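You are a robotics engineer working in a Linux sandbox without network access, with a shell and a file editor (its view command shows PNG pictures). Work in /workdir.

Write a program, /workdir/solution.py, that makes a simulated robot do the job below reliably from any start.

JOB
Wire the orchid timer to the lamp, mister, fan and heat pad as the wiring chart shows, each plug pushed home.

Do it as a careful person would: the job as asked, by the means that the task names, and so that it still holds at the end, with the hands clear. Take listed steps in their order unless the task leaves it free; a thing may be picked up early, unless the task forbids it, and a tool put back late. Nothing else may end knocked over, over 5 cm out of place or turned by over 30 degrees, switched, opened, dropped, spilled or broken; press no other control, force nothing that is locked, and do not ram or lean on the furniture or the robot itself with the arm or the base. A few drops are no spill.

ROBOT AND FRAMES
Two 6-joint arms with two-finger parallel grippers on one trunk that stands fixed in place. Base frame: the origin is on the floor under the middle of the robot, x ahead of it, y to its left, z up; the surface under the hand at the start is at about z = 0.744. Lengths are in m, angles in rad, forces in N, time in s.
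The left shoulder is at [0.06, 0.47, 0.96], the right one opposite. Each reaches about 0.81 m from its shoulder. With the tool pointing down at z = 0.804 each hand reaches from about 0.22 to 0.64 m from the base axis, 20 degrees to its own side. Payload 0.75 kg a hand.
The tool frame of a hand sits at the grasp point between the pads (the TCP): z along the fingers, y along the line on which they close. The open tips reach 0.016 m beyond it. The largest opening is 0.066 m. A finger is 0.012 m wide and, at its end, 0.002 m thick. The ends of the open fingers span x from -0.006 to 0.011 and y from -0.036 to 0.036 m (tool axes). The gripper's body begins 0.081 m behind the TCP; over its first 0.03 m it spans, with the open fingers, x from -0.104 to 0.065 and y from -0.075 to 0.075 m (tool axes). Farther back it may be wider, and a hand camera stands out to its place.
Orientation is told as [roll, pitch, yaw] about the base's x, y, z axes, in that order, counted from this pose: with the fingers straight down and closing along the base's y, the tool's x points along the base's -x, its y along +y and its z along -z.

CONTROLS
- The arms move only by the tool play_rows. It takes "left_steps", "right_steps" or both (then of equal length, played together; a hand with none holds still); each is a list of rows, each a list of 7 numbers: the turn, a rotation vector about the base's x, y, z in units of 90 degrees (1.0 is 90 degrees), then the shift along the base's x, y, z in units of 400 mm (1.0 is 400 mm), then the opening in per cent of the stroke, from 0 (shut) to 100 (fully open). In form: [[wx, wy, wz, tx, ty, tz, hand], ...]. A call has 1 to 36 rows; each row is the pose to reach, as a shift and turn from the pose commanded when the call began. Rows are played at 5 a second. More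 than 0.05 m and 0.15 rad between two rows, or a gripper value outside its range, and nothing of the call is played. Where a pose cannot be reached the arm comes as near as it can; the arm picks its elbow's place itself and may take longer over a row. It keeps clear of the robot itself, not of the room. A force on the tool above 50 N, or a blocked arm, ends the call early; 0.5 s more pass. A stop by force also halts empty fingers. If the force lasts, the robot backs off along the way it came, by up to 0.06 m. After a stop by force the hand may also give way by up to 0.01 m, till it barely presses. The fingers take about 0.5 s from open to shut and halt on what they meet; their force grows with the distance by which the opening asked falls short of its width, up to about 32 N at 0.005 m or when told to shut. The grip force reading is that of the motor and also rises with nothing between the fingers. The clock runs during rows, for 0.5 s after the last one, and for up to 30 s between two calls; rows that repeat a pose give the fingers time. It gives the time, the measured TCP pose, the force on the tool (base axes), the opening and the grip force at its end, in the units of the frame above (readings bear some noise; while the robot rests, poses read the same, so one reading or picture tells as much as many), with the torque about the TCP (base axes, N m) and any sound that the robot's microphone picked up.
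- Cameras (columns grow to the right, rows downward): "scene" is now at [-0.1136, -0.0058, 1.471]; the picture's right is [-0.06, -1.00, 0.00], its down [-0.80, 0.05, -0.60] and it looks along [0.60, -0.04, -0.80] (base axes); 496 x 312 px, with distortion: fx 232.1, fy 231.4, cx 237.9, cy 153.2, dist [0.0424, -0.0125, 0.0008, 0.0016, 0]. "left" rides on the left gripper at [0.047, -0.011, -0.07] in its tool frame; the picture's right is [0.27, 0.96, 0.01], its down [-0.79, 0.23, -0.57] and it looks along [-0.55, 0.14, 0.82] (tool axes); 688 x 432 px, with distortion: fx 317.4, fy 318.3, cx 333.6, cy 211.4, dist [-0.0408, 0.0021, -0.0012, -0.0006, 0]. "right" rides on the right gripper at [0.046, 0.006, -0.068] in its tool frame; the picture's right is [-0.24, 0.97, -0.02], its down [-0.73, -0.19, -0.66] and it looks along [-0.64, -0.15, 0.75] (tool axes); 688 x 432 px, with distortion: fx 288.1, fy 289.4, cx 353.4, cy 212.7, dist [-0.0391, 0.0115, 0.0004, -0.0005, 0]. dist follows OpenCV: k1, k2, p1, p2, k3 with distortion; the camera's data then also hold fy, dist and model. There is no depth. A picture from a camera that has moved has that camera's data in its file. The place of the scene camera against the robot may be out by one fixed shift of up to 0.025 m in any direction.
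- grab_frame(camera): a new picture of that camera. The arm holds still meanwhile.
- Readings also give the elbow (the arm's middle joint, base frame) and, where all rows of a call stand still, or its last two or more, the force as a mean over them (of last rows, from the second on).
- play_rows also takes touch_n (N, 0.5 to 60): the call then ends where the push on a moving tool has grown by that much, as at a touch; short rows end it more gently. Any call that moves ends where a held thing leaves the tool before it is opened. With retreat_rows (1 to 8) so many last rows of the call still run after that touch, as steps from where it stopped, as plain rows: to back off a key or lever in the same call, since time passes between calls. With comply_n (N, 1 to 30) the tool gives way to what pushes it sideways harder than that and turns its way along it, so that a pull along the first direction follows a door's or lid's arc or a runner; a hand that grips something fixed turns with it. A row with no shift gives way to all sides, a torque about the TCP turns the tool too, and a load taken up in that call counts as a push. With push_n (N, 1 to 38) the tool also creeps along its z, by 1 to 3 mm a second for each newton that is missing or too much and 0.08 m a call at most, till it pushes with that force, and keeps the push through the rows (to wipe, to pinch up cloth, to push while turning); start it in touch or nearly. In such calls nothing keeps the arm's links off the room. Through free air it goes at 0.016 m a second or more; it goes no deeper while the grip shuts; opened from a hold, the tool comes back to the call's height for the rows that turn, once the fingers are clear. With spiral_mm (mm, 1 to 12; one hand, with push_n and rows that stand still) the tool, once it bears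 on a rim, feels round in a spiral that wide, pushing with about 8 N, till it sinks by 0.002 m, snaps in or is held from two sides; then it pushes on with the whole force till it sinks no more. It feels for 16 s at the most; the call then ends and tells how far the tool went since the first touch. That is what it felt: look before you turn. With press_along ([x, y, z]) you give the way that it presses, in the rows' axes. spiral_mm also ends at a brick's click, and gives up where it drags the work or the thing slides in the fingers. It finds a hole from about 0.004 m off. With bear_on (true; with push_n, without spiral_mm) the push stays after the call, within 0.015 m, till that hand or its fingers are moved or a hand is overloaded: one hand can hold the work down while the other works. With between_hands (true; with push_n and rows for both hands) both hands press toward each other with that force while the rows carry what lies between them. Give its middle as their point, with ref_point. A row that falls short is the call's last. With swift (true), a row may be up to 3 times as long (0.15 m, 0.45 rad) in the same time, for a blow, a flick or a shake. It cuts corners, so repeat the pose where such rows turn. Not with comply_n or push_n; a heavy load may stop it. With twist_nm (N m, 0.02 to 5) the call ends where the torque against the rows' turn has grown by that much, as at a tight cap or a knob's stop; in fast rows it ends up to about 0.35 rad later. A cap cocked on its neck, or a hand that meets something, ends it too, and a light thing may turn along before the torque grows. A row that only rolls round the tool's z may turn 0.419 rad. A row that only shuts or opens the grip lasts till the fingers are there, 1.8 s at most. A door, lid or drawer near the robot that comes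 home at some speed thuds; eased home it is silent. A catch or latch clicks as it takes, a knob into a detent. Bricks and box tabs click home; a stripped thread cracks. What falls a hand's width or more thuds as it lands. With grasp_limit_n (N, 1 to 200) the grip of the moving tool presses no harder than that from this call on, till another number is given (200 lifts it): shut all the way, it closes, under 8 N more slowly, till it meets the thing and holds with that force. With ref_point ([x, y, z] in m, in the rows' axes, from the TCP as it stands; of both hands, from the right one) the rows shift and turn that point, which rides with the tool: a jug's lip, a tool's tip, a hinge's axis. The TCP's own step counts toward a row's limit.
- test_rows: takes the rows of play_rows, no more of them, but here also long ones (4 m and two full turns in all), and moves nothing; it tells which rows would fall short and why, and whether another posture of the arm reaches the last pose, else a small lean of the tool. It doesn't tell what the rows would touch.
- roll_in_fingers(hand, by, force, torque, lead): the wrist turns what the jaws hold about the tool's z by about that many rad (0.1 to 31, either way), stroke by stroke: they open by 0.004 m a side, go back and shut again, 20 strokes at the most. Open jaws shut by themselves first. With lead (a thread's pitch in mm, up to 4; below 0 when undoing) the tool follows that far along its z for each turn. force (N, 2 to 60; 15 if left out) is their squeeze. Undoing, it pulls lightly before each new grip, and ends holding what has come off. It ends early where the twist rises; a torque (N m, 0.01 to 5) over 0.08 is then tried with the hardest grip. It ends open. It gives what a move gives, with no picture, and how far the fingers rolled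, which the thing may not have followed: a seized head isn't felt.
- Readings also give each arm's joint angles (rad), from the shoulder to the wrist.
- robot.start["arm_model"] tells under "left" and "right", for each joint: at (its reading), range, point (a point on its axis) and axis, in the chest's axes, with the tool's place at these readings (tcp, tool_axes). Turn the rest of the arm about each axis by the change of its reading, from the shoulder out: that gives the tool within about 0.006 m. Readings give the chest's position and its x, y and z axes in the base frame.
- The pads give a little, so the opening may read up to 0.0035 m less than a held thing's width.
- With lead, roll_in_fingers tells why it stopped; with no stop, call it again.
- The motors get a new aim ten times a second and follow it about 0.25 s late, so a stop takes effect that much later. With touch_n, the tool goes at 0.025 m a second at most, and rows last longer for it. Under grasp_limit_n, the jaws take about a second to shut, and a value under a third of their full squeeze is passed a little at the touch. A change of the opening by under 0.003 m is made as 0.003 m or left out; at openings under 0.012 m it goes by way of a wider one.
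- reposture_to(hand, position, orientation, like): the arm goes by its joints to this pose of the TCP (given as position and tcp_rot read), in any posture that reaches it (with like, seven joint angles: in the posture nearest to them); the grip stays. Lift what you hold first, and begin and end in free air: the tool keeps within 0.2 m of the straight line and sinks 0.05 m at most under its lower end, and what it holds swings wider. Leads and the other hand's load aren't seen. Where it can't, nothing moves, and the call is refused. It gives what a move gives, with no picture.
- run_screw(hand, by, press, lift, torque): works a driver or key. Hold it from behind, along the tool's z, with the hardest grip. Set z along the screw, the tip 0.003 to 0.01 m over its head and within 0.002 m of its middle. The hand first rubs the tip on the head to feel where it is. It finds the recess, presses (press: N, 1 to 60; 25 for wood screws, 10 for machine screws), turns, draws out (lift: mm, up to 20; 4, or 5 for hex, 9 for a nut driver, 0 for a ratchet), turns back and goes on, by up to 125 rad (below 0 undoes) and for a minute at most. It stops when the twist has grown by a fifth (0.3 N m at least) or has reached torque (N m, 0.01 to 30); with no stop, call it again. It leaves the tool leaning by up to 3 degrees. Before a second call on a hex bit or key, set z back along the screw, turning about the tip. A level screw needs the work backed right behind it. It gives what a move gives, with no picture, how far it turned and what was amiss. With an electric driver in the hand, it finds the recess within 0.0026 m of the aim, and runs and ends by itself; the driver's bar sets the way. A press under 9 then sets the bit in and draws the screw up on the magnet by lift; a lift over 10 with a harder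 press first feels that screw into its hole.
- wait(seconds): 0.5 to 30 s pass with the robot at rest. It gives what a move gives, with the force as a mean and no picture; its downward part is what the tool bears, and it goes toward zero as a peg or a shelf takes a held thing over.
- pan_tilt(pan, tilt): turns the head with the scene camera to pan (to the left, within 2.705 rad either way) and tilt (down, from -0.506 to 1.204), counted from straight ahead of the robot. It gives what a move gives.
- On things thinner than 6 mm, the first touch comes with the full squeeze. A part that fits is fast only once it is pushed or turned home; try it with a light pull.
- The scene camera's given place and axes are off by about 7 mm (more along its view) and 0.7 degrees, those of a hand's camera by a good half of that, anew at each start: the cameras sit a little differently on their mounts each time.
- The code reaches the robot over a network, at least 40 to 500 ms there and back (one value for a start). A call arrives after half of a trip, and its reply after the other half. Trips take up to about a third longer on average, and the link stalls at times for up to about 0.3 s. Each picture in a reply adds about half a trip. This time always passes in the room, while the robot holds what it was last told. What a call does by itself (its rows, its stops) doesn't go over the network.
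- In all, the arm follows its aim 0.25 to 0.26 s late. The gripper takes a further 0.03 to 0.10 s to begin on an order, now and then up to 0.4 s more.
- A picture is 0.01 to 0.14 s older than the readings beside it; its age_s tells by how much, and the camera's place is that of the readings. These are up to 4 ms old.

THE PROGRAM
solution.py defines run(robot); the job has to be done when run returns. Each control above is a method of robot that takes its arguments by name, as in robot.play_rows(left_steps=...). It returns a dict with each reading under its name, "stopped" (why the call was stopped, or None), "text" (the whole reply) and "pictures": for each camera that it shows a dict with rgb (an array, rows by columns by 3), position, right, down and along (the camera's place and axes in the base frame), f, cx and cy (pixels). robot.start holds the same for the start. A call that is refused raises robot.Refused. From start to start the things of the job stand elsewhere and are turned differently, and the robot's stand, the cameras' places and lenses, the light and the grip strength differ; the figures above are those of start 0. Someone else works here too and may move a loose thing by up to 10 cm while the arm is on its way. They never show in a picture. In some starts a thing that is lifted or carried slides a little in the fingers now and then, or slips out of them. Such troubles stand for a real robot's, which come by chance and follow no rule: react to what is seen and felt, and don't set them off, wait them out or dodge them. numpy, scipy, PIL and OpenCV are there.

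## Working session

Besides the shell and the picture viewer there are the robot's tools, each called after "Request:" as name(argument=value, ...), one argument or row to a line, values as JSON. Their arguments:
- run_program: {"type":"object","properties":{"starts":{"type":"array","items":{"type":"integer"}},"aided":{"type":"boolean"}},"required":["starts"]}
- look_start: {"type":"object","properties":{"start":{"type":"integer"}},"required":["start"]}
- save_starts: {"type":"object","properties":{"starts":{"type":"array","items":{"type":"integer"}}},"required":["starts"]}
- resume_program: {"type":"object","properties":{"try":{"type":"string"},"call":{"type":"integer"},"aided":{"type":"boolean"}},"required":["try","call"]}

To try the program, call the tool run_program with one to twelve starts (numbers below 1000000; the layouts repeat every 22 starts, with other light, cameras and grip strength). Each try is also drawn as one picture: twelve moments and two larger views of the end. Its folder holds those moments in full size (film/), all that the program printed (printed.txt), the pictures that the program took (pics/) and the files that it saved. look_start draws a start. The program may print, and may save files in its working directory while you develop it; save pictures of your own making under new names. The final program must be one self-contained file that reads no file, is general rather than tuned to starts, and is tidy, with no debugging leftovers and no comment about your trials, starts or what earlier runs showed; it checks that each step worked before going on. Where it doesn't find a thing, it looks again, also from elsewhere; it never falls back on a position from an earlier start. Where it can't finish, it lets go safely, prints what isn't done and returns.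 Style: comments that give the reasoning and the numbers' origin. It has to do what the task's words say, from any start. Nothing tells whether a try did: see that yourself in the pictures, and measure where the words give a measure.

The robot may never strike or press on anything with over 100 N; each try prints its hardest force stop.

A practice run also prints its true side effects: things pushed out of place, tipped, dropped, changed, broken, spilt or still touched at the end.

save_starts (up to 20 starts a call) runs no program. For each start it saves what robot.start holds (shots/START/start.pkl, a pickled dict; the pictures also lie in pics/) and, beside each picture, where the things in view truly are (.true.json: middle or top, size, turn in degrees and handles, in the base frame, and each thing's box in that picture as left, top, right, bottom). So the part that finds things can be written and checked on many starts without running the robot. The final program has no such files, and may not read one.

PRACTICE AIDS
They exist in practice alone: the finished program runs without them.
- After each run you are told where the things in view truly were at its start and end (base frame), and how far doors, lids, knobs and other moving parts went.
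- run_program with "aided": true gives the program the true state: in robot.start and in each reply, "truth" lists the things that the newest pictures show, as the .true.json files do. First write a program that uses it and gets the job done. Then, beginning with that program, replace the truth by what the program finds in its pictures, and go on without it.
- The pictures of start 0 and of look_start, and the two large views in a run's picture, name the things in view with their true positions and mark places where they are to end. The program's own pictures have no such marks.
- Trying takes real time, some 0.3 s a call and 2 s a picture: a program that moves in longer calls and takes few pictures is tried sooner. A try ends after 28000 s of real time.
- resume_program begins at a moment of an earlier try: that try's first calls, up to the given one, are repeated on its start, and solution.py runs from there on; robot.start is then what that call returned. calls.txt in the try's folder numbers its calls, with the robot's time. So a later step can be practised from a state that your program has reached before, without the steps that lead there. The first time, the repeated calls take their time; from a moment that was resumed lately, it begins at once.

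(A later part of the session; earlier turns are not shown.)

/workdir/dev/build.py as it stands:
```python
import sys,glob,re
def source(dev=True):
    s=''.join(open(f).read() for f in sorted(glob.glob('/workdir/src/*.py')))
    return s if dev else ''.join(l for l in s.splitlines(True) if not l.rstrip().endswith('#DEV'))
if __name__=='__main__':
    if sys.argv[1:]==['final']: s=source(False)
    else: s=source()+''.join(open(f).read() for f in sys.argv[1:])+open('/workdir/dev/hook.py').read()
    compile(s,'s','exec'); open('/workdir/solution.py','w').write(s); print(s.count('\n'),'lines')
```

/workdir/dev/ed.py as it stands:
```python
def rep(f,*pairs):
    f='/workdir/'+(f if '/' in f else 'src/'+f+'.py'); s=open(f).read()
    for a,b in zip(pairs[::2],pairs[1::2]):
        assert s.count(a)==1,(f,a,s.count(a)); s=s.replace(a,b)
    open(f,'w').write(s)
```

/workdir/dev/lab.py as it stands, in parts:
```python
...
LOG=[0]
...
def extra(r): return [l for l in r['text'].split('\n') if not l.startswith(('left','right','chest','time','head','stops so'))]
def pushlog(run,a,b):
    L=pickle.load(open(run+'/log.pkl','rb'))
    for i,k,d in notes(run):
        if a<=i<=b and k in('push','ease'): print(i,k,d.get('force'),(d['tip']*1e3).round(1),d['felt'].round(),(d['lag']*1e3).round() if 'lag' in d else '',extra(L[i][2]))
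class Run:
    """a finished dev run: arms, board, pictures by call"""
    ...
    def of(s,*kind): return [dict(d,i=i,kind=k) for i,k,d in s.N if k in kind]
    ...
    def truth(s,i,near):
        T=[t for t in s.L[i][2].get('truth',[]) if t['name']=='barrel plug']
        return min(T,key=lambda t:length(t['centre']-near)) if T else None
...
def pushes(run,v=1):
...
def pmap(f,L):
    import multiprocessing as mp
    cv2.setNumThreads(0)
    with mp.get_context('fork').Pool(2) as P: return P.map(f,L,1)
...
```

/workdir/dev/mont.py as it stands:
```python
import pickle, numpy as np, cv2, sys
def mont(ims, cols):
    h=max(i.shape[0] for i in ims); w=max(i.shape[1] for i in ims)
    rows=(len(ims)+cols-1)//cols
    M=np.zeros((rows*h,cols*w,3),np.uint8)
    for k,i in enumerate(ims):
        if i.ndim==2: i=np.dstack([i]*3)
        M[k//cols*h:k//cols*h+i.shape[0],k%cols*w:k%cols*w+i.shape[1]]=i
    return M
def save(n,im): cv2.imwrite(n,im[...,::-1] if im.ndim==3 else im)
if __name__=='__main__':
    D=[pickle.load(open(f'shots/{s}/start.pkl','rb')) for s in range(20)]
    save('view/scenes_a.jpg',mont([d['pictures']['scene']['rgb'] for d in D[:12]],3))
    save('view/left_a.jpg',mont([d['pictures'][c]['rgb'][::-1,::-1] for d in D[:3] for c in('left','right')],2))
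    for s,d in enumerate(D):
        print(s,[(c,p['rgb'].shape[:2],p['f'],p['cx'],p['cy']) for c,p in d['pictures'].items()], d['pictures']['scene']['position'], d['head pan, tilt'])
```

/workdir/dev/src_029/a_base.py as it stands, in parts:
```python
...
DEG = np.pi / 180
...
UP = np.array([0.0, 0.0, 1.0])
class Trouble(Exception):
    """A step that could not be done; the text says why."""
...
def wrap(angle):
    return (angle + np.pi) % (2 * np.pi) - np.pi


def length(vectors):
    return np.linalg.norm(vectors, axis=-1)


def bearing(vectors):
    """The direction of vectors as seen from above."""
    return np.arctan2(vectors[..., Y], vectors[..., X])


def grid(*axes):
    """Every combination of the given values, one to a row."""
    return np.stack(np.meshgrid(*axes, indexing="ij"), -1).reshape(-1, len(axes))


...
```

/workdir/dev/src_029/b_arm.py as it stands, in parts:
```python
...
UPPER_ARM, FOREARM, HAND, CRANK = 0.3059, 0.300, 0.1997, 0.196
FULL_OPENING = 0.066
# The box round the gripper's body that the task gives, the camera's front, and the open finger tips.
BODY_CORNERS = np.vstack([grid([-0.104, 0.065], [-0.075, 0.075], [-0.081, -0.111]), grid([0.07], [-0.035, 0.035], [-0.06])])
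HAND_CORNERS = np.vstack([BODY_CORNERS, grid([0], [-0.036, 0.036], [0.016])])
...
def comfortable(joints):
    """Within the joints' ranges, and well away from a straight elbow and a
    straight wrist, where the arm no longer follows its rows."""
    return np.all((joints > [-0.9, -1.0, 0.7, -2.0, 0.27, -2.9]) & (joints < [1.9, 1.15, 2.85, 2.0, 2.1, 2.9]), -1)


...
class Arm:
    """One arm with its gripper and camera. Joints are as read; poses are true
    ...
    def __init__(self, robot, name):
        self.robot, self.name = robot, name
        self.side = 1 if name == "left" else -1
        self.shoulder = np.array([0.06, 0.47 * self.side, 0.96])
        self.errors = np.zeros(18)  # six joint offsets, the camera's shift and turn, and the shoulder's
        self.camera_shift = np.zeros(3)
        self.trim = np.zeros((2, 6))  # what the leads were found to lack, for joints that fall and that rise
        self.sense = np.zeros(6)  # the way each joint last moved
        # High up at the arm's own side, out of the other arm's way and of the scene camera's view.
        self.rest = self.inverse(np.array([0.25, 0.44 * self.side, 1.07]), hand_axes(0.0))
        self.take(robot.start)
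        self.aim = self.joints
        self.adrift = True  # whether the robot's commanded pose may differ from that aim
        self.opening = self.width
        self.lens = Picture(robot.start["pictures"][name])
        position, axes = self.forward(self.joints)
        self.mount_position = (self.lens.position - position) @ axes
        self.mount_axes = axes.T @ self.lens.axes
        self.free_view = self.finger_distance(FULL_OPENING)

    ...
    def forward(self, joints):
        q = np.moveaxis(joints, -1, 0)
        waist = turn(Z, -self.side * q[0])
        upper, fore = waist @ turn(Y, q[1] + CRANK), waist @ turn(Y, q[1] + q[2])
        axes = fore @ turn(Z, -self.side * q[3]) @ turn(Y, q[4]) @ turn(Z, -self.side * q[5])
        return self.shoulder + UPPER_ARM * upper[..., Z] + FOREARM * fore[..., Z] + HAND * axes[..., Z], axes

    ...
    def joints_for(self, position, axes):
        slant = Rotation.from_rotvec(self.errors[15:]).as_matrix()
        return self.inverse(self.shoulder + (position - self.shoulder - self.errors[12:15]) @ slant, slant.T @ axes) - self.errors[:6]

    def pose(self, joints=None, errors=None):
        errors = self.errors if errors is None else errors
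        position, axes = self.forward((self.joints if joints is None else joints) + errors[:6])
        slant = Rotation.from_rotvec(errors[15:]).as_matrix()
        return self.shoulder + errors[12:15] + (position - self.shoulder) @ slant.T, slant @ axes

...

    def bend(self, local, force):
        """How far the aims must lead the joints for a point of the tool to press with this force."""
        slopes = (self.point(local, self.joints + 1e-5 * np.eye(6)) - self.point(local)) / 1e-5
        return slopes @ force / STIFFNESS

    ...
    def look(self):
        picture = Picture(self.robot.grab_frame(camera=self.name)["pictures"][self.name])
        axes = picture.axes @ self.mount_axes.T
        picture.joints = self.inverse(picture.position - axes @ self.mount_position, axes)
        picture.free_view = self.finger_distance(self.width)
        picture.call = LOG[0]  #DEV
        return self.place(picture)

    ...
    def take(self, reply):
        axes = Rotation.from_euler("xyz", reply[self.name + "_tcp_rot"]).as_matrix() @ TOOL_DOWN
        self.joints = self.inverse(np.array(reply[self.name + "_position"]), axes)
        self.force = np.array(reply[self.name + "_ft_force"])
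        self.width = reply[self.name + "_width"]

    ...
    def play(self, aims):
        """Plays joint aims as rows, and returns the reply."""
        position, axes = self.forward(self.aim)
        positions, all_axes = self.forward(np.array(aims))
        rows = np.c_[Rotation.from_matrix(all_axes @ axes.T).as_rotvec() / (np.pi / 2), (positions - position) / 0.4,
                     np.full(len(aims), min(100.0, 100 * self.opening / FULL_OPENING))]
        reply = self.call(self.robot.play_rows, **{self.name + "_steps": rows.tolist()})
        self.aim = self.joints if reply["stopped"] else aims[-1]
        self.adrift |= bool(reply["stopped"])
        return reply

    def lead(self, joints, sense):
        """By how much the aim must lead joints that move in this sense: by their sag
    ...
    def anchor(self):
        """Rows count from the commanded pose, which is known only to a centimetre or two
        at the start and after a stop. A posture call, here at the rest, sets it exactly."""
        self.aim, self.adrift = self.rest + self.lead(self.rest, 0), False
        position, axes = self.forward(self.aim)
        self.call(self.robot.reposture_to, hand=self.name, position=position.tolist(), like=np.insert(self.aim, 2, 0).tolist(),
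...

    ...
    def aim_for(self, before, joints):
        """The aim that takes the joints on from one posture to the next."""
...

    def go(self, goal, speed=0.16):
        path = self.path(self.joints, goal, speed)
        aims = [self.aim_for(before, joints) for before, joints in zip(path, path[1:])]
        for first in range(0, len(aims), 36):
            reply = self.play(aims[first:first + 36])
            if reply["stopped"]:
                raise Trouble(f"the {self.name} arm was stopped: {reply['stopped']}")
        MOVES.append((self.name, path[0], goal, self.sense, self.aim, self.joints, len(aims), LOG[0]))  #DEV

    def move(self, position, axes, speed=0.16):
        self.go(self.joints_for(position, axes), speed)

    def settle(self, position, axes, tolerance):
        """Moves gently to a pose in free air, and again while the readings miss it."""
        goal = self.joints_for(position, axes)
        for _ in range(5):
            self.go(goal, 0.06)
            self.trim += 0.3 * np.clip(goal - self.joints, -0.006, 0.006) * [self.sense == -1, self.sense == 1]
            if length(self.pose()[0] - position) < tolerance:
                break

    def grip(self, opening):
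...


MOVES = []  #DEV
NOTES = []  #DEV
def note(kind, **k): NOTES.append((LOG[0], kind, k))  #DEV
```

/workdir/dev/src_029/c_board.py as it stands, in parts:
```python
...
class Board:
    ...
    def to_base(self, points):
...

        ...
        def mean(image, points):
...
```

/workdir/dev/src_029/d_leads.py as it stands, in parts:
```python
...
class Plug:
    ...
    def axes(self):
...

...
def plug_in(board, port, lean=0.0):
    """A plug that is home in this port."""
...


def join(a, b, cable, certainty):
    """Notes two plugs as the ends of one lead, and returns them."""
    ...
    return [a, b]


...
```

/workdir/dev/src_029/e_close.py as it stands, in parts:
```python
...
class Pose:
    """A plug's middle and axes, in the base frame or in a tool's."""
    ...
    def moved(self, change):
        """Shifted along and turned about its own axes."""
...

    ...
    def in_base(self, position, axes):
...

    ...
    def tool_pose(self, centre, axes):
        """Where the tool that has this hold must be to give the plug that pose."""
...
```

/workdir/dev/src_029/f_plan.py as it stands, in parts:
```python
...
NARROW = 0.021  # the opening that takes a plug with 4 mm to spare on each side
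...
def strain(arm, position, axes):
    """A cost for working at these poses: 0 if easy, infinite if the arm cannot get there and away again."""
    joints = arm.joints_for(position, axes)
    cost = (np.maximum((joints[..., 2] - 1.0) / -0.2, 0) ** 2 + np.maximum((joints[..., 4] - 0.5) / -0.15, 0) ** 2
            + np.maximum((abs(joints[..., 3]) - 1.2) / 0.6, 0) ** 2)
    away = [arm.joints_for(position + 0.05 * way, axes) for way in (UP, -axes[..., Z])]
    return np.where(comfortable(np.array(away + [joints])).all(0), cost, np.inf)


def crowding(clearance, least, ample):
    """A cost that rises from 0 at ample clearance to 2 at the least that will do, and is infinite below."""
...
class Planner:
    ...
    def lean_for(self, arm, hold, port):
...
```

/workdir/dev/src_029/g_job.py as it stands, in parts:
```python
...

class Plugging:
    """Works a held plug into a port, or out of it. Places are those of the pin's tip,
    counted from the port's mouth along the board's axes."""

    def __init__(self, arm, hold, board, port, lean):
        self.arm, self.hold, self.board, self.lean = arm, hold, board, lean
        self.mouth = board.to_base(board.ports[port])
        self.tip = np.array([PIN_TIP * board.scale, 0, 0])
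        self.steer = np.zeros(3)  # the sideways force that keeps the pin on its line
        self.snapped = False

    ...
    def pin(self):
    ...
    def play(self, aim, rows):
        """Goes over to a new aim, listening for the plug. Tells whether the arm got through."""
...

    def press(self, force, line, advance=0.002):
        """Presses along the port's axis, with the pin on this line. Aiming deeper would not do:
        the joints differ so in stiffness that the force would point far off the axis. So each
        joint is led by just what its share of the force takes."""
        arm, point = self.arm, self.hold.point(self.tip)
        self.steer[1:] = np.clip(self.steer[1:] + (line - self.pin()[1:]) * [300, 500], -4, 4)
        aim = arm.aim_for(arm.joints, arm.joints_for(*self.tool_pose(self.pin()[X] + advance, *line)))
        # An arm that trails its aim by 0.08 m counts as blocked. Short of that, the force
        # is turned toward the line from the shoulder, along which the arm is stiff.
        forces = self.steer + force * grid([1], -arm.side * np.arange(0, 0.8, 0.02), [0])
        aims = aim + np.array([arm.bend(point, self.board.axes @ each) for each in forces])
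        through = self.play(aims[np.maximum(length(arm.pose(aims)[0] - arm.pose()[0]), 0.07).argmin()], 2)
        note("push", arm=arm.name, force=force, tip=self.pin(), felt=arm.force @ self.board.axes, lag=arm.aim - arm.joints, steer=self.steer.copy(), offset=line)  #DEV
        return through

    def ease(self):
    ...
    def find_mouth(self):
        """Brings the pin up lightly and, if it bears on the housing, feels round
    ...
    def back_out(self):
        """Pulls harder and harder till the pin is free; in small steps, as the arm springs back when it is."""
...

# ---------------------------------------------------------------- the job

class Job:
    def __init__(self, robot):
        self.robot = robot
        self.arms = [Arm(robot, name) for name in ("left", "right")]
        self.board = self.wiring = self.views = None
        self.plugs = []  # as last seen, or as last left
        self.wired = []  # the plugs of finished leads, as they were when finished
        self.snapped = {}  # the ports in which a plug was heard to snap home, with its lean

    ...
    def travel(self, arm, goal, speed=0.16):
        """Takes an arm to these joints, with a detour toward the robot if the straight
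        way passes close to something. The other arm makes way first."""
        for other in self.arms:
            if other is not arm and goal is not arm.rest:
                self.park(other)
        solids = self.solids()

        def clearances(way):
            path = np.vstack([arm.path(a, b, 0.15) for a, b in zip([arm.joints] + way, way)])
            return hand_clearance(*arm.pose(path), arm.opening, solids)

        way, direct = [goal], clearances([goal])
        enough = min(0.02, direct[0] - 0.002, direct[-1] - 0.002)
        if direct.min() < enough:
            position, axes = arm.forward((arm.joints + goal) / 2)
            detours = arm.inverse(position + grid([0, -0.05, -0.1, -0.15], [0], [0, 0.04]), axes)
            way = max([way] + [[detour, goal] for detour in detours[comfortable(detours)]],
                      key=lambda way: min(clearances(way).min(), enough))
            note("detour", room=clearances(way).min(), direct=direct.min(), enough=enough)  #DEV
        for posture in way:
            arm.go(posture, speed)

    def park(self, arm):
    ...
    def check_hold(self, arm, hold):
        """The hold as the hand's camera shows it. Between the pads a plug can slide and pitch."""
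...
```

```bash
cd /workdir && cat > dev/u1.py <<'E'
exec(open('dev/lab.py').read())
# true error of the pin's tip at the check before each push
def f(run):
    r,out=pushes(run,0); R=[]; b=r.b
    # true seats: last seen plug near each port at port height
    seat={}
    for d in r.of('home'):
        t=r.truth(d['call'],plug_in(b,d['port']).centre)
        if t and d['gap']<.004 and length(t['centre']-plug_in(b,d['port']).centre)<.015: seat[d['port']]=np.array(t['centre'])
    for c in out:
        P=[p for p in c['push']]; n=next((i for i,p in enumerate(P) if i and p['force']<P[i-1]['force']),len(P)); P=P[:n]
        if not P or c['port'] not in seat: continue
        k=c['check'][-1]; a=r.A[c['arm']]; a.take([x for _,_,x in r.L[:k['call']] if not isinstance(x,str) and a.name+'_width' in x][-1])
        me=Pose(k['centre'],k['axes']).in_base(*a.pose()); t=r.truth(k['call'],me.centre)
        if not t: continue
        e=((t['centre']-seat[c['port']])-(me.centre-plug_in(b,c['port']).centre))@b.axes
        pitch=t['tilt']-90-np.arcsin(me.axes[2,0])/DEG; yaw=wrap((t['yaw']-90)*DEG-bearing(me.axes[:,0]))/DEG
        ok=any('snap' in r.L[p['i']][2]['text'] for p in P+c['ease'])
        deep=[p for p in P if p['tip'][0]>.0055]
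        R.append((run,c['i'],a.name[0],c['port'],ok,P[-1]['force'],*(e*1e3),yaw,pitch,*(P[-1]['tip']*1e3),*P[-1].get('steer',np.zeros(3))[1:],*((deep or P[-1:])[0]['tip'][1:]*1e3),c['tilt']/DEG,c['lean']/DEG))
    return R
runs=sys.argv[1:] or ['019s%d'%s for s in(21,5,1,2,4,7,11)]+['029s%d'%s for s in(45,57,62,44,50,52,63)]
R=sum(pmap(f,runs),[]); pickle.dump(R,open('/tmp/u1.pkl','wb'))
A=np.array([x[4:] for x in R],float)
print('cols ok F | ex ey ez yaw pitch | tipx tipy tipz | sy sz | y6 z6 | tilt lean'); print(len(A),A.mean(0).round(1)); print(A.std(0).round(1))
for run in runs:
    for n in 'lr':
        m=np.array([x[0]==run and x[2]==n for x in R])
        if m.any(): print(run,n,m.sum(),'F',A[m,1].astype(int),'e',A[m,2:7].mean(0).round(1),'tip',A[m,7:10].mean(0).round(1))
C=np.corrcoef(A.T); print('corr ey-tipy',C[3,8],'ez-tipz',C[4,9],'pitch-tipz',C[6,9],'F-|s|',np.corrcoef(A[:,1],length(A[:,12:14]))[0,1])
E
python3 dev/u1.py
```

```text
cols ok F | ex ey ez yaw pitch | tipx tipy tipz | sy sz | y6 z6 | tilt lean
126 [ 0.9 18.7 -0.8  0.1  0.7 -1.5  0.8 10.5  0.1 -0.6  0.1  1.5  0.  -0.9 22.9  1. ]
[ 0.3  5.7  1.   0.7  0.7 15.8  1.   1.6  0.6  0.6  0.7  1.2  0.5  0.6  5.6 10.7]
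019s21 l 4 F [19 19 16 19] e [ 0.6 -0.8 -0.2  0.4  1.7] tip [ 9.8  0.4 -0.3]
019s21 r 4 F [13 16 16 16] e [-0.3 -0.   1.   0.   0.1] tip [10.5 -0.3 -0.2]
019s5 l 4 F [16 19 22 13] e [ 0.4 -0.2 -0.1 -0.4  1.5] tip [10.2  0.1 -0.3]
019s5 r 4 F [22 22 19 19] e [-1.7  0.6  0.7 -0.2 -0.3] tip [12.2  0.3 -0.8]
019s1 l 5 F [13 10 13 13 13] e [-0.9 -0.2  1.  -0.3  2. ] tip [10.2  0.5 -1.3]
019s1 r 4 F [13 10 10 10] e [-0.8  0.3  0.4 -0.3  0.5] tip [10.1 -0.4 -0.8]
019s2 l 4 F [19 19 19 19] e [ -0.4  -0.   -0.  -44.9   1.4] tip [10.   0.2 -0.3]
019s2 r 5 F [22 19 19 22 25] e [-1.4  0.1  0.8  0.   1.3] tip [11.3  0.2 -1. ]
019s4 l 3 F [19 16 16] e [-1.1  0.5  0.4 -0.3 -0.1] tip [10.7 -0.1  0.1]
019s4 r 5 F [19 22 16 19 22] e [-0.5 -0.1  0.7 -0.6 -0.2] tip [ 9.9  1.  -0.2]
019s7 l 4 F [10 16 10 13] e [-0.1  0.   0.4  0.3 -0.2] tip [ 9.8 -0.3 -0.7]
019s7 r 4 F [13 13 16 16] e [-1.  -0.2  0.9 -0.3  0.4] tip [10.5  0.4 -0.8]
019s11 l 4 F [16 22 16 19] e [-0.5  0.2 -0.2  1.   1.1] tip [ 9.5 -0.8 -0.5]
019s11 r 4 F [16 19 16 16] e [-1.9  0.4  0.8  0.6  0.2] tip [11.5 -1.1 -1.2]
029s45 l 4 F [16 16 19 16] e [-0.7 -0.4  0.9 -0.2  0.6] tip [10.6  0.4 -0.4]
029s45 r 4 F [13 13 13 16] e [-0.2  0.6  0.7  0.2  1.8] tip [ 9.6 -0.4 -0.8]
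029s57 l 4 F [19 22 25 22] e [-1.2  0.5  0.7 -0.4  1.2] tip [11.1 -0.2 -1. ]
029s57 r 4 F [19 22 22 22] e [-1.2  0.9  0.3 -0.8  0.5] tip [11.   0.7 -0.7]
029s62 l 4 F [22 16 19 16] e [-0.5 -0.8 -0.2  0.2  2.1] tip [11.   1.8 -0.7]
029s62 r 4 F [19 16 19 19] e [-1.1  0.5  0.7 -0.1  1.4] tip [11.3 -1.1 -0.9]
029s44 l 2 F [16 16] e [-0.6 -0.3  0.5 -0.2  1. ] tip [10.8  0.7 -0.4]
029s44 r 6 F [22 16 19 16 19 16] e [-0.5  0.4  0.4 -0.7  1.4] tip [10.4 -0.  -0.9]
029s50 l 2 F [10 10] e [ 2.3  0.1 -0.3  0.2  2.5] tip [ 8.3  0.1 -0. ]
029s50 r 6 F [13 19 19 25 13 25] e [-1.3  0.5  1.4 -0.5 -0.2] tip [11.3  0.6 -0.6]
029s52 l 4 F [16 13 19 16] e [ 0.  -0.2  0.4  0.1  1.7] tip [10.   0.1 -0.4]
029s52 r 7 F [19 16 16 25 25 28 19] e [-1.4 -0.3  0.7  0.2  0.3] tip [14.1  0.2  0.4]
029s63 l 3 F [13 22 13] e [ 0.3 -0.7  0.3  0.9  1.2] tip [ 9.9 -0.6 -0.2]
029s63 r 14 F [34 28 34 37 22 22 37 37 28 28 25 22 37 25] e [-1.5  0.4  1.9  0.4  0.4] tip [ 9.   0.3 -1.1]
corr ey-tipy -0.2047452569586853 ez-tipz -0.3521900623807795 pitch-tipz -0.07853491608843792 F-|s| 0.46834767825262563
```

```bash
cd /workdir && cat > /tmp/e.py <<'E'
exec(open('dev/ed.py').read())
rep('b_arm','''        self.take(robot.start)
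        self.aim = self.joints
        self.adrift = True  # whether the robot's commanded pose may differ from that aim
''','''        self.take(robot.start)
        self.aim = self.joints
        self.adrift = True  # whether the robot's commanded pose may differ from that aim
        self.other = None  # the other arm
''','''        self.aim = self.joints if reply["stopped"] else aims[-1]
        self.adrift |= bool(reply["stopped"])
        return reply
''','''        self.aim = aims[-1]
        # A stop resets the commanded poses of both arms.
        for arm in (self, self.other) if reply["stopped"] else ():
            arm.take(reply)
            arm.aim, arm.adrift = arm.joints + arm.lead(arm.joints, 0), True
        return reply
''','''    def go(self, goal, speed=0.16):
        path = self.path(self.joints, goal, speed)
        aims = [self.aim_for(before, joints) for before, joints in zip(path, path[1:])]
''','''    def go(self, goal, speed=0.16):
        """Moves to these joints, and returns how far the tool is from their pose."""
        path = self.path(self.joints, goal, speed)
        aims = [self.aim_for(before, joints) for before, joints in zip(path, path[1:])]
        # If the hand bears on something, the old aim may be more than one row away.
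        aims[:1] = np.linspace(self.aim, aims[0], 2 + int(abs(aims[0] - self.aim).sum() / 0.07))[1:]
''','''        MOVES.append((self.name, path[0], goal, self.sense, self.aim, self.joints, len(aims), LOG[0]))  #DEV
''','''        MOVES.append((self.name, path[0], goal, self.sense, self.aim, self.joints, len(aims), LOG[0]))  #DEV
        miss = length(self.pose()[0] - self.pose(goal)[0])
        # Rows that the robot cuts short, to keep clear of itself, shift its commanded pose without a word.
        self.adrift |= miss > ASTRAY
        return miss
''','''            self.go(goal, 0.06)
            self.trim += 0.3 * np.clip(goal - self.joints, -0.006, 0.006) * [self.sense == -1, self.sense == 1]
            if length(self.pose()[0] - position) < tolerance:
                break
''','''            miss = self.go(goal, 0.06)
            if miss > ASTRAY:
                raise Trouble(f"the {self.name} hand did not get where it was sent")
            lack = np.clip(goal - self.joints, -0.006, 0.006) * [self.sense == -1, self.sense == 1]
            self.trim = np.clip(self.trim + 0.3 * lack, -0.008, 0.008)
            if miss < tolerance:
                break
''','''FULL_OPENING = 0.066
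''','''FULL_OPENING = 0.066
ASTRAY = 0.007  # in free air a move ends within about 4 mm of its goal
''')
rep('g_job','''        self.arms = [Arm(robot, name) for name in ("left", "right")]
''','''        self.arms = left, right = Arm(robot, "left"), Arm(robot, "right")
        left.other, right.other = right, left
''','''        for other in self.arms:
            if other is not arm and goal is not arm.rest:
                self.park(other)
''','''        if goal is not arm.rest:
            self.park(arm.other)
''')
rep('f_plan','''    away = [arm.joints_for(position + 0.05 * way, axes) for way in (UP, -axes[..., Z])]
    return np.where(comfortable(np.array(away + [joints])).all(0), cost, np.inf)
''','''    # The robot holds the gripper's body off its own platform: from x = 0.14 on as a rule, from 0.168 at the most.
    cost += 3 * crowding(arm.rearmost(joints), 0.155, 0.18)
    away = [arm.joints_for(position + 0.05 * way, axes) for way in (UP, -axes[..., Z])]
    return np.where(comfortable(np.array(away + [joints])).all(0), cost, np.inf)
''')
rep('b_arm','''    def bend(self, local, force):''','''    def rearmost(self, joints):
        """The least x of the gripper's body, as the robot reckons it."""
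        position, axes = self.forward(joints)
        return position[..., X] + np.min(axes[..., X, :] @ BODY_CORNERS.T, -1)

    def bend(self, local, force):''')
E
python3 /tmp/e.py; cat > /tmp/a.py <<'E'
exec(open('dev/lab.py').read())
# how large did the trims get, and how many rows would be added
for run in ['029s%d'%s for s in(45,57,62,44,50,52)]:
    r=Run(run); T=np.array([m[4]-m[2]-r.A[m[0]].lead(m[2],m[3]) for m in r.M]); print(run,(abs(T).max(0)*1e3).round(1))
r=Run('029s45'); print(extra(r.L[291][2]),extra(r.L[292][2]),extra(r.L[290][2]))
E
python3 /tmp/a.py; grep -n "self.arms\b" src/c_board.py src/d_leads.py | head; grep -n "arms" src/c_board.py | head
```

```text
029s45 [2.1 2.5 3.8 5.1 4.4 4.6]
029s57 [1.5 1.7 2.9 4.3 3.5 2.2]
029s62 [2.4 2.9 5.5 4.4 4.8 4. ]
029s44 [2.5 2.2 4.  4.1 2.6 5. ]
029s50 [3.2 3.  5.2 4.4 5.4 3.3]
029s52 [2.  3.6 6.  4.9 4.  5.2]
[] [] ['stopped in row 2 (left hand): the held thing left the tool; the commanded pose is now the measured one']
src/c_board.py:121:        self.board, self.arms = board, arms
src/c_board.py:149:        prior = np.concatenate([self.rough] + [np.r_[np.zeros(6), arm.camera_shift, np.zeros(9)] for arm in self.arms])
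src/c_board.py:157:            miss = np.vstack([self.misfit(arm, board, e) for arm, e in zip(self.arms, errors)]) / self.PIXEL_SPREAD
src/c_board.py:161:        now = np.concatenate([self.board.values] + [arm.errors for arm in self.arms])
src/c_board.py:163:        for arm, e in zip(self.arms, errors):
109:    """Fits the board's pose and the errors of both arms to all sightings of the
120:    def __init__(self, board, arms):
121:        self.board, self.arms = board, arms
123:        self.sightings = {arm: [] for arm in arms}
149:        prior = np.concatenate([self.rough] + [np.r_[np.zeros(6), arm.camera_shift, np.zeros(9)] for arm in self.arms])
157:            miss = np.vstack([self.misfit(arm, board, e) for arm, e in zip(self.arms, errors)]) / self.PIXEL_SPREAD
161:        now = np.concatenate([self.board.values] + [arm.errors for arm in self.arms])
163:        for arm, e in zip(self.arms, errors):
```

```bash
cd /workdir && cat > dev/t10.py <<'E'

def _push(self,S):
    line=self.find_mouth(); k=0
    if line is None: self.ease(); return None
    for force in np.arange(7,32,S.get('step',3)):
        if self.snapped or length(self.pin()[1:])>.007 or self.pin()[X]>.016 or length(self.arm.force)>44: break
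        before=self.pin(); last=force
        if not self.press(force,line): break
        now=self.pin(); moving=now[X]-before[X]>S.get('moving',.0007)
        if 'follow' in S and moving: line=line+S['follow']*(now[1:]-line); self.steer[:]=0
        if 'wiggle' in S and (not moving or S.get('always')):
            k+=1; d=np.array([np.sin(2.4*k-2.4),-np.cos(2.4*k-2.4)]); line=now[1:]+S['wiggle']*d; self.steer[1:]=S.get('side',0)*d
    self.ease(); return last
def _anchor(arm):
    keep=arm.rest; arm.rest=arm.joints; arm.anchor(); arm.rest=keep
def _seat(self,planner,step,hold):
    arm,plug=step.arm,step.plug; lean=planner.lean_for(arm,hold,step.port); print()
    for name,S in STRATS.items():
      print(name,end=': ')
      for off in OFFS:
        g=Plugging(arm,hold,self.board,step.port,lean)
        if length(g.pin())>.06 or arm.adrift: self.travel(arm,arm.joints_for(*g.tool_pose(-.03,0,.025)),.12)
        if arm.adrift: _anchor(arm)
        arm.settle(*g.tool_pose(-.012,0,0),.002)
        note('front',arm=arm.name,port=step.port,tilt=np.arctan2(hold.axes[Z,X],-hold.axes[X,X]),lean=lean,name=name,off=off)
        hold=g.hold=self.check_hold(arm,hold); true=g.mouth.copy(); g.mouth=true+self.board.axes@[0,off[0]/1e3,off[1]/1e3]
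        F=S(g) if callable(S) else _push(g,S); print(off,F if g.snapped else 'FAIL%.0f'%(g.pin()[0]*1e3),end='  ')
        g.mouth=true+self.board.axes@[0,0,TRUE_Z/1e3]
        if g.snapped:
            arm.grip(NARROW); hold=g.hold=step.hold; arm.settle(*g.tool_pose(.0102,0,0),.001); arm.grip(0); g.steer[:]=0
        g.back_out()
      print()
    raise Enough
Job.seat=_seat
E
cat > dev/t10a.py <<'E'

TRUE_Z=-2
OFFS=[(0,0),(0,-2),(0,-4),(2,-2),(-2,-2)]
STRATS=dict(old={},follow=dict(follow=1),over=dict(follow=1.6),fw=dict(follow=1,wiggle=.0015,side=2,step=2),always=dict(wiggle=.0015,side=2,step=2,always=1))
E
python3 dev/resume.py 1 029s63:240 dev/t10.py dev/t10a.py; grep -n "def plug_in" -A8 src/d_leads.py; grep -n "^PIN_TIP\|^BODY\|^TAIL\|^SEAT" src/*.py
```

```text
1909 lines
029s63 call 216
44:def plug_in(board, port, lean=0.0):
45-    """A plug that is home in this port."""
46-    return Plug(board.to_base(board.ports[port] - [BODY[X] * board.scale, 0, 0]), board.heading, port, lean)
47-
48-
49-def join(a, b, cable, certainty):
50-    """Notes two plugs as the ends of one lead, and returns them."""
51-    a.mate, b.mate, a.cable, b.cable = b, a, cable, cable[::-1]
52-    a.certainty = b.certainty = certainty
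src/b_arm.py:9:BODY_CORNERS = np.vstack([grid([-0.104, 0.065], [-0.075, 0.075], [-0.081, -0.111]), grid([0.07], [-0.035, 0.035], [-0.06])])
src/d_leads.py:6:BODY = np.array([0.013, 0.0066, 0.0066])  # half sizes
src/d_leads.py:7:PIN_TIP, TAIL = 0.0226, -0.0226  # the ends of the pin and of the cable's sleeve
```

Request:
resume_program(
  try="029_start63",
  call=216,
  aided=true,
)

```text
start 63: the program ran to its end; ended at 1199 s after 659 calls; force stops 2, the hardest at 50 N; side effects: none; picture: runs/032_start63/film.png
truly, at the start (base frame, m): black lead middle [0.349, 0.075, 0.734]; barrel plug middle [0.408, 0.162, 0.739], turned 107.0 degrees; barrel plug middle [0.485, 0.108, 0.739], turned 131.0 degrees; black lead middle [0.332, -0.113, 0.734]; barrel plug middle [0.414, -0.049, 0.739], turned 129.0 degrees; barrel plug middle [0.455, -0.076, 0.739], turned 127.0 degrees; black lead middle [0.328, -0.172, 0.736]; barrel plug middle [0.451, -0.134, 0.739], turned 80.0 degrees; barrel plug middle [0.422, -0.172, 0.739], turned 133.0 degrees; black lead middle [0.339, -0.323, 0.734]; barrel plug middle [0.464, -0.27, 0.739], turned 82.0 degrees; barrel plug middle [0.431, -0.437, 0.739], turned 63.0 degrees; perch middle [0.396, 0.355, 0.753], turned -119.0 degrees; perch middle [0.425, 0.408, 0.753], turned -119.0 degrees
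truly, at the end (base frame, m): black lead middle [0.349, 0.075, 0.734]; barrel plug middle [0.408, 0.162, 0.739], turned 107.0 degrees; barrel plug middle [0.485, 0.108, 0.739], turned 131.0 degrees; black lead middle [0.332, -0.113, 0.734]; barrel plug middle [0.414, -0.049, 0.739], turned 129.0 degrees; barrel plug middle [0.455, -0.076, 0.739], turned 126.0 degrees; black lead middle [0.283, -0.127, 0.734]; barrel plug middle [0.358, -0.03, 0.739], turned 102.0 degrees; barrel plug middle [0.426, -0.169, 0.739], turned 96.0 degrees; black lead middle [0.362, -0.342, 0.741]; barrel plug middle [0.478, -0.265, 0.739], turned 89.0 degrees; barrel plug middle [0.468, -0.431, 0.767], turned 79.0 degrees; perch middle [0.396, 0.355, 0.753], turned -119.0 degrees; perch middle [0.425, 0.408, 0.753], turned -119.0 degrees; perch middle [0.454, 0.461, 0.753], turned -119.0 degrees; perch block middle [0.453, 0.427, 0.743], turned -119.0 degrees
18 r 4; 
old: (0, 0) 22  (0, -2) 19  (0, -4) 22  (2, -2) FAIL3  (-2, -2) 22  
follow: (0, 0) 16  (0, -2) 19  (0, -4) 19  (2, -2) 19  (-2, -2) 25  
over: (0, 0) 19  (0, -2) 22  (0, -4) 22  (2, -2) 19  (-2, -2) 22  
fw: (0, 0) 17  (0, -2) 13  (0, -4) 17  (2, -2) 19  (-2, -2) 21  
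always: (0, 0) 15  (0, -2) 17  (0, -4) 17  (2, -2) 17  (-2, -2) 19  
enough
```

```bash
cd /workdir; cat > dev/u2.py <<'E'
exec(open('dev/lab.py').read())
r,out=pushes(sys.argv[1],0); b=r.b
for c in out:
    P=c['push']; n=next((i for i,p in enumerate(P) if i>1 and p['force']<=0),len(P)); Q=P[n:]; P=P[:n]
    k=c['check'][-1]; a=r.A[c['arm']]; a.take([x for _,_,x in r.L[:k['call']] if not isinstance(x,str) and a.name+'_width' in x][-1])
    me=Pose(k['centre'],k['axes']).in_base(*a.pose()); t=r.truth(k['call'],me.centre)
    e=(t['centre']-me.centre)@b.axes*1e3
    print(c['i'],c['name'],c['off'],'e',e.round(1),t['tilt']-90,'|',' '.join('%.1f'%(p['tip'][0]*1e3) for p in P),'| F',P[-1]['force'],(P[-1]['tip'][1:]*1e3).round(1),'max %.0f'%max(length(p['felt']) for p in P),'out',Q[-1]['force'] if Q else '',(Q[-1]['tip']*1e3).round() if Q else '')
E
python3 dev/u2.py 032s63
```

```text
28 old (0, 0) e [-5.9  2.9  0.4] 2 | -1.0 2.7 3.4 4.3 6.1 7.2 9.5 11.8 | F 22 [-0.2 -1.5] max 32 out -16 [-45.  29. -10.]
55 old (0, -2) e [-5.9  3.2 -0.2] -3 | -0.8 3.3 5.8 6.9 7.1 8.4 12.2 | F 19 [-0.1 -0.1] max 25 out -14 [-32.  26.  -4.]
79 old (0, -4) e [-5.9  3.1 -0.2] 0 | -1.1 3.0 4.4 5.0 5.1 5.2 5.3 12.3 | F 22 [0.  1.6] max 34 out -14 [-41.  31.  -5.]
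105 old (2, -2) e [-5.5  2.9 -0.8] 1 | -2.7 1.9 2.4 2.5 3.0 3.0 3.0 3.0 3.1 3.0 3.2 3.2 | F 31 [ 1.8 -0.3] max 42 out -2 [ 0. -3. -2.]
124 old (-2, -2) e [-7.1  3.   0.1] 1 | -1.3 3.3 6.4 7.0 8.2 8.5 10.6 12.3 | F 22 [1.7 0.1] max 32 out -12 [-5.  3. -2.]
147 follow (0, 0) e [-6.5  3.3 -0.1] -1 | 0.4 3.2 4.2 6.7 8.3 11.9 | F 16 [-0.2 -2. ] max 25 out -14 [-20.  16.  -4.]
169 follow (0, -2) e [-6.6  3.5 -0.5] 0 | -1.4 3.3 5.9 7.6 7.9 8.3 11.6 | F 19 [-0.1  0. ] max 25 out -14 [1. 1. 0.]
192 follow (0, -4) e [-6.   3.1 -0.9] -2 | -0.6 2.8 4.3 4.9 7.1 8.1 10.7 | F 19 [-0.3  2.2] max 26 out -14 [-35.  25.  -8.]
217 follow (2, -2) e [-5.6  2.8  0.3] 1 | -1.4 2.9 3.3 4.5 7.6 8.3 12.3 | F 19 [-2.  -0.1] max 27 out -14 [-41.  33.  -4.]
241 follow (-2, -2) e [-6.3  3.1 -0.7] -1 | -1.4 2.7 2.7 2.7 2.9 3.1 4.9 10.0 12.6 | F 25 [2.3 0.6] max 38 out -14 [-38.  29.  -5.]
271 over (0, 0) e [-6.7  3.  -0.3] 0 | -2.2 3.0 4.5 6.4 7.7 9.1 11.8 | F 19 [-0.1 -1.9] max 25 out -14 [-38.  27.  -6.]
297 over (0, -2) e [-6.3  3.3  0. ] 0 | -1.4 3.0 5.9 7.1 8.4 8.9 10.5 12.3 | F 22 [-0.1  0.1] max 29 out -16 [-42.  34.  -3.]
323 over (0, -4) e [-6.1  3.   0.1] 0 | -0.5 3.0 3.3 4.0 3.9 4.0 8.0 11.0 | F 22 [-0.1  2.1] max 24 out -14 [-40.  26.  -8.]
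347 over (2, -2) e [-6.5  2.6  0.1] 0 | -1.4 2.6 5.6 6.9 8.1 9.9 12.2 | F 19 [-2.3  0.1] max 26 out -14 [-15.  10.  -2.]
370 over (-2, -2) e [-5.8  3.5 -0.6] -2 | -1.1 2.8 3.5 4.2 5.1 7.3 9.0 12.1 | F 22 [1.8 0.1] max 29 out -14 [-38.  30.  -6.]
394 fw (0, 0) e [-6.3  3.6 -0.6] 0 | -0.9 3.0 4.1 6.5 7.3 7.7 10.6 12.1 | F 17 [ 0.1 -1.8] max 27 out -14 [-40.  32.  -6.]
418 fw (0, -2) e [-6.6  2.6 -0.5] 0 | -1.3 1.4 4.0 5.3 7.2 8.9 11.2 | F 13 [ 0.  -0.2] max 26 out -14 [-35.  26.  -6.]
445 fw (0, -4) e [-6.   2.8 -1. ] 0 | 0.5 3.2 3.3 3.5 4.1 4.0 8.7 12.0 | F 17 [-0.2  2. ] max 27 out -16 [-42.  30.  -7.]
473 fw (2, -2) e [-6.1  3.4 -0.4] 0 | -2.5 1.4 3.9 4.0 4.6 4.5 8.1 9.1 9.8 12.3 | F 19 [-2.1 -0.1] max 31 out -16 [-48.  38.  -7.]
504 fw (-2, -2) e [-5.9  3.  -0.4] 0 | -0.7 2.3 3.1 3.1 3.4 6.9 8.2 8.7 10.1 12.5 | F 21 [ 2.1 -0.5] max 26 out -16 [-8.  7. -2.]
532 always (0, 0) e [-6.   3.2  0.2] 0 | -0.2 3.2 4.6 7.6 7.8 8.9 11.9 | F 15 [-0.  -1.9] max 27 out -14 [-37.  30.  -3.]
556 always (0, -2) e [-6.4  3.1  0.3] 0 | -0.5 3.1 5.3 7.0 7.6 8.2 10.2 11.2 | F 17 [-0.   0.2] max 26 out -14 [-38.  31.  -5.]
580 always (0, -4) e [-5.4  3.4 -0.7] -1 | 0.2 3.1 3.2 3.5 6.7 7.8 9.1 11.7 | F 17 [-0.2  1.4] max 29 out -14 [-40.  31.  -5.]
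604 always (2, -2) e [-6.3  3.1 -0.6] 2 | -1.5 2.8 4.2 6.5 6.9 7.4 10.2 11.7 | F 17 [-2.  -0.1] max 26 out -16 [-43.  32.  -7.]
630 always (-2, -2) e [-6.5  3.4 -1. ] 0 | -2.0 2.7 2.7 3.0 2.9 2.9 5.5 7.5 11.5 | F 19 [ 1.7 -0.1] max 23 out -14 [-32.  27.  -4.]
```

```bash
cd /workdir && cat > /tmp/a.py <<'E'
exec(open('dev/lab.py').read())
r,out=pushes('029s52')
c=[c for c in out if c['port']==7][0]; pushlog('runs/029_start52',c['i'],c['i']+16)
for run in ['019s%d'%s for s in(21,5,1,2,4,7,11)]+['029s%d'%s for s in(45,57,62,44,50,52,63)]:
    r=Run(run); print(run,np.median([r.L[p['i']][2][p['arm']+'_finger_force'] for p in r.of('push')]),end='; ')
E
python3 /tmp/a.py | cut -c1-200
```

```text
029s52 65 l 2 23/0 chk [ 1.1 -0.1 -0.2] 0.97 hunt 3 0.9 2.5 3.4 5.6 7.5 10.0 F 16 [-25.  11.  -0.] [ 0.2 -1.1] lag1 -89 ease 9.9
029s52 101 l 1 30/0 chk [ 0.6 -0.1 -0.1] 0.79 hunt 3 1.7 3.6 5.0 6.2 9.2 F 13 [-14.   2.  -3.] [ 0.1 -0.3] lag1 -53 ease 9.5
029s52 134 r 6 25/0 chk [ 0.5  0.  -0.2] 0.98 hunt 2 -1.4 2.5 5.2 7.0 7.5 9.8 11.8 F 19 [-29.  -8.  -1.] [0.2 0.5] lag1 -85 ease 11.6
029s52 173 r 5 21/-10 chk [ 0.4 -0.1 -0.5] 0.97 hunt 2 -1.2 2.7 4.5 6.7 9.3 11.7 F 16 [-26. -11.  -2.] [-0.1 -0.5] lag1 -92 ease 11.4
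029s52 207 l 0 18/20 chk [ 0.6 -0.1 -0.4] 0.97 hunt 2 -0.1 2.2 3.7 5.3 6.4 9.1 10.9 F 19 [-28.  -0.   1.] [0.1 0.1] lag1 -42 ease 10.8
029s52 243 l 3 13/15 chk [ 1.9 -0.   0.4] 0.98 hunt 4 2.0 2.1 2.3 4.0 5.5 9.8 F 16 [-22.   6.  -3.] [ 0.2 -0.4] lag1 -86 ease 10.0
029s52 280 r 4 27/-10 chk [ 1.1 -0.1 -0.5] 0.88 hunt 2 -0.1 3.4 6.2 7.0 9.1 11.9 F 16 [-17.  -6.  -4.] [-0.1 -1.1] lag1 -87 ease 11.4
029s52 314 r 7 20/0 chk [ 0.8 -0.  -0.5] 0.98 hunt 7 8.8 9.4 13.8 17.4 17.0 17.0 9.9 1.3 -11.0 F -8 [ 9.  4. -5.] [  4.2 -10.5] lag1 3 ease 17.1
029s52 362 r 7 20/0 chk [ 0.2 -0.  -0.3] 0.98 hunt 6 5.0 8.1 9.4 12.1 15.9 15.9 15.6 9.0 0.0 F -6 [ 9.  3. -5.] [ 5.4 -4.8] lag1 1 ease 16.3
029s52 423 r 7 20/0 chk [ 0.2 -0.  -0.3] 0.98 hunt 7 4.8 8.6 9.6 10.4 13.2 18.6 17.9 17.8 10.4 0.1 F -6 [ 9.  3. -5.] [ 3.7 -6. ] lag1 0 ease 18.3
029s52 485 r 7 20/0 chk [ 0.5 -0.  -0.6] 0.98 hunt 2 -1.6 2.3 3.5 3.9 6.4 9.5 11.6 F 19 [-25.  -3.  -3.] [ 0.5 -0.3] lag1 -48 ease 11.5
317 push 0 [-0.5 -0.2 -1. ] [-7. -4.  2.] [  0.  -4. -16.  -5.   6.   4.] []
318 push 1 [2.6 0.7 0. ] [-7. -2.  3.] [ -6.  -5. -15.   2.   1.  -2.] []
319 push 7 [ 4.3  0.5 -1.4] [-16.  -3.   1.] [-23. -10. -25.  -4.  -8.  -5.] []
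320 push 10 [ 4.4  0.6 -1.4] [-13.   0.  -6.] [-32. -32. -35. -11. -19.  -2.] []
321 push 13 [ 6.6  0.3 -0. ] [-13.  -0.  -9.] [-39. -45. -33. -13. -26.  -5.] []
322 push 16 [8.8 0.3 0.9] [-26.  -4.   3.] [-45. -12. -42. -16. -24.   1.] []
323 push 19 [9.4 0.4 0.6] [-31.  -3.   4.] [-55. -13. -45. -20. -28.   3.] []
324 push 22 [13.8  0.3  1.1] [-26.  -1.   2.] [-62. -17. -45. -12. -27. -12.] []
325 push 25 [17.4  0.2  1.3] [-32.  -2.   0.] [-69. -17. -48. -20. -27.  -6.] []
327 ease None [17.1  0.1  1.4] [-2. -1.  3.]  []
328 push 0 [17.   0.1  1.7] [14.  6. -8.] [-10. -36.   2.  10.   9. -15.] []
329 push -2 [17.  -0.1  1.8] [ 16.   6. -10.] [ -2. -34.   4.   0.  15.  -3.] []
330 push -4 [ 9.9 -0.4 -0.4] [ 8.  3. -5.] [  3. -28.  -6.  -3.   7.   1.] []
019s21 33.0; 019s5 19.9; 019s1 26.9; 019s2 32.95; 019s4 33.1; 019s7 33.0; 019s11 33.0; 029s45 23.0; 029s57 33.0; 029s62 27.9; 029s44 32.9; 029s50 32.9; 029s52 33.0; 029s63 33.0; 
```

```bash
cd /workdir && cat > /tmp/e.py <<'E'
exec(open('dev/ed.py').read())
s=open('src/g_job.py').read()
a=s.index('    def press(self'); b=s.index('# ---------------------------------------------------------------- the job')
s=s[:a]+'''    def press(self, force, line):
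        """Presses with this force, with the pin aimed at this line. Aiming deeper would not do:
        the joints differ so in stiffness that the force would point far off the axis. So each
        joint is led by just what its share of the force takes."""
        arm, point = self.arm, self.hold.point(self.tip)
        aim = arm.aim_for(arm.joints, arm.joints_for(*self.tool_pose(self.pin()[X] + np.copysign(0.002, force[X]), *line)))
        # An arm that trails its aim by 0.08 m counts as blocked. Short of that, the force
        # is turned toward the line from the shoulder, along which the arm is stiff.
        forces = force + force[X] * grid([0], -arm.side * np.arange(0, 0.8, 0.02), [0])
        aims = aim + np.array([arm.bend(point, self.board.axes @ each) for each in forces])
        through = self.play(aims[np.maximum(length(arm.pose(aims)[0] - arm.pose()[0]), 0.07).argmin()], 2)
        note("push", arm=arm.name, force=force[X], tip=self.pin(), felt=arm.force @ self.board.axes, lag=arm.aim - arm.joints, steer=force * [0, 1, 1], offset=line)  #DEV
        return through

    def ease(self):
        self.play(self.arm.joints + self.arm.lead(self.arm.joints, 0), 5)
        note("ease", tip=self.pin(), felt=self.arm.force @ self.board.axes)  #DEV

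    def find_mouth(self):
        """Brings the pin up lightly and, if it bears on the housing, feels
        round in a spiral till it sinks in. Tells whether it did."""
        self.arm.settle(*self.tool_pose(-0.003, 0, 0), 0.002)
        aside = np.zeros(2)  # the sideways force, which builds up while the pin is off its line
        for count in range(22):
            line = 0.0007 * np.sqrt(max(count - 4, 0)) * spoke(count)
            aside = np.clip(aside + (line - self.pin()[1:]) * [300, 500], -4, 4)
            self.press(np.r_[min(count, 5), aside], line)
            if self.pin()[X] > 0.002:
                return True
        return False

    def rock(self, sense, limit):
        """Pushes (sense 1) or pulls (-1) till the plug snaps in or the pin is past the limit, harder each time that
        it sticks. As a person would, it rocks the plug meanwhile, which keeps the pin from wedging in its bore."""
        force = 5
        for count in range(40):
            pin = self.pin()
            # The arm stops itself at 50 N.
            if self.snapped or sense * (pin[X] - limit) > 0 or length(pin[1:]) > 0.007 or max(force + 6, length(self.arm.force)) > 44:
                return
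            if not self.press(np.r_[sense * force, SIDE * spoke(count)], pin[1:] + WIG * spoke(count)):
                return
            force += STEP * (sense * (self.pin()[X] - pin[X]) < MOVING)

    def push_from_behind(self):
        """Takes a plug that is nearly home by its sleeve instead, and pushes on.
        The fingers then bear on the back of its body, and cannot slip."""
        self.arm.grip(NARROW)
        self.hold = self.hold.moved([0.019, 0, 0, 0, 0, 0])
        self.arm.settle(*self.tool_pose(0.008, 0, 0), 0.0015)
        self.arm.grip(0)
        note("behind", width=self.arm.width, call=self.arm.look().call)  #DEV
        if self.arm.width > 0.005:
            self.rock(1, 0.018)
            self.ease()

    def push_home(self):
        """A plug snaps in at a depth of 10 mm, under some 10 to 25 N. The
        readings run ahead by up to 3 mm; by more only if the fingers slip."""
        if self.find_mouth():
            self.rock(1, 0.014)
        if not self.snapped: note("in", call=self.arm.look().call)  #DEV
        slipped = self.pin()[X] > 0.014
        self.ease()
        if slipped and not self.snapped:
            self.push_from_behind()

    def back_out(self):
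        self.rock(-1, 0.002)
        self.arm.move(*self.tool_pose(min(self.pin()[X], -0.015), 0, 0), 0.05)


SIDE, WIG, STEP, MOVING = 2.5, 0.0015, 2, 0.001


'''+s[b:]
s=s.replace('''        self.steer = np.zeros(3)  # the sideways force that keeps the pin on its line
''','').replace('''class Plugging:''','''def spoke(count):
    """Directions across the port's axis, each turned on by the golden angle; the first is down."""
    return np.array([np.sin(2.4 * count), -np.cos(2.4 * count)])


class Plugging:''').replace('''        self.mouth = board.to_base(board.ports[port])
''','''        self.mouth = board.to_base(board.ports[port]) - 0.0007 * UP  # the 5 mm pin lies at the bottom of a 6.5 mm hole
''')
open('src/g_job.py','w').write(s)
E
python3 /tmp/e.py; grep -n "def moved" -A6 src/e_close.py; cat > dev/t10.py <<'E'

def _anchor(arm):
    keep=arm.rest; arm.rest=arm.joints; arm.anchor(); arm.rest=keep
def _behind(g):
    g.find_mouth(); g.rock(1,.006); g.ease()
    if not g.snapped: g.push_from_behind(); print('w%.1f'%(g.arm.width*1e3),end='')
def _seat(self,planner,step,hold):
    arm,plug=step.arm,step.plug; lean=planner.lean_for(arm,hold,step.port); print()
    for name,(S,OFFS) in STRATS.items():
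      print(name,end=': '); globals().update(zip(('SIDE','WIG','STEP','MOVING'),S))
      for off in OFFS:
        g=Plugging(arm,hold,self.board,step.port,lean)
        if length(g.pin())>.06 or arm.adrift: self.travel(arm,arm.joints_for(*g.tool_pose(-.03,0,.025)),.12)
        if arm.adrift: _anchor(arm)
        arm.settle(*g.tool_pose(-.012,0,0),.002)
        note('front',arm=arm.name,port=step.port,tilt=np.arctan2(hold.axes[Z,X],-hold.axes[X,X]),lean=lean,name=name,off=off)
        hold=g.hold=self.check_hold(arm,hold); true=g.mouth+[0,0,TRUE_Z/1e3]; g.mouth=true+self.board.axes@[0,off[0]/1e3,off[1]/1e3]
        _behind(g) if name=='behind' else g.push_home()
        print(off,[n[2]['force'] for n in NOTES if n[1]=='push'][-1] if g.snapped else 'FAIL%.0f'%(g.pin()[0]*1e3),end='  ')
        g.mouth=true; hold=g.hold
        if g.snapped:
            arm.grip(NARROW); hold=g.hold=step.hold; arm.settle(*g.tool_pose(.0102,0,0),.001); arm.grip(0); g.snapped=False
        g.back_out()
      print()
    raise Enough
Job.seat=_seat
E
cat > dev/t10a.py <<'E'

TRUE_Z=0
O=[(0,0),(0,2.5),(0,-2.5),(2.5,0),(-2.5,0)]
STRATS=dict(a=((2.5,.0015,2,.001),O),small=((1.5,.001,2,.001),O),big=((3.5,.002,2,.001),O),behind=((2.5,.0015,2,.001),[(0,0)]*3+[(1,1),(-1,-1)]))
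E
python3 dev/resume.py 1 029s52:314 dev/t10.py dev/t10a.py
```

```text
14:    def moved(self, change):
15-        """Shifted along and turned about its own axes."""
16-        return Pose(self.point(change[..., :3]), self.axes @ Rotation.from_rotvec(change[..., 3:]).as_matrix())
17-
18-    def in_tool(self, position, axes):
19-        return Pose((self.centre - position) @ axes, axes.T @ self.axes)
20-
1931 lines
029s52 call 292
```

```bash
cd /workdir && sed -i 's/self.hold.moved(\[0.019, 0, 0, 0, 0, 0\])/Pose(self.hold.point([0.019, 0, 0]), self.hold.axes)/' src/g_job.py && sed -n 1,13p src/e_close.py | grep -A2 "def point" && python3 dev/resume.py 1 029s52:314 dev/t10.py dev/t10a.py
```

```text
    def point(self, local):
        return self.centre + np.asarray(local) @ self.axes.T

1931 lines
029s52 call 292
```

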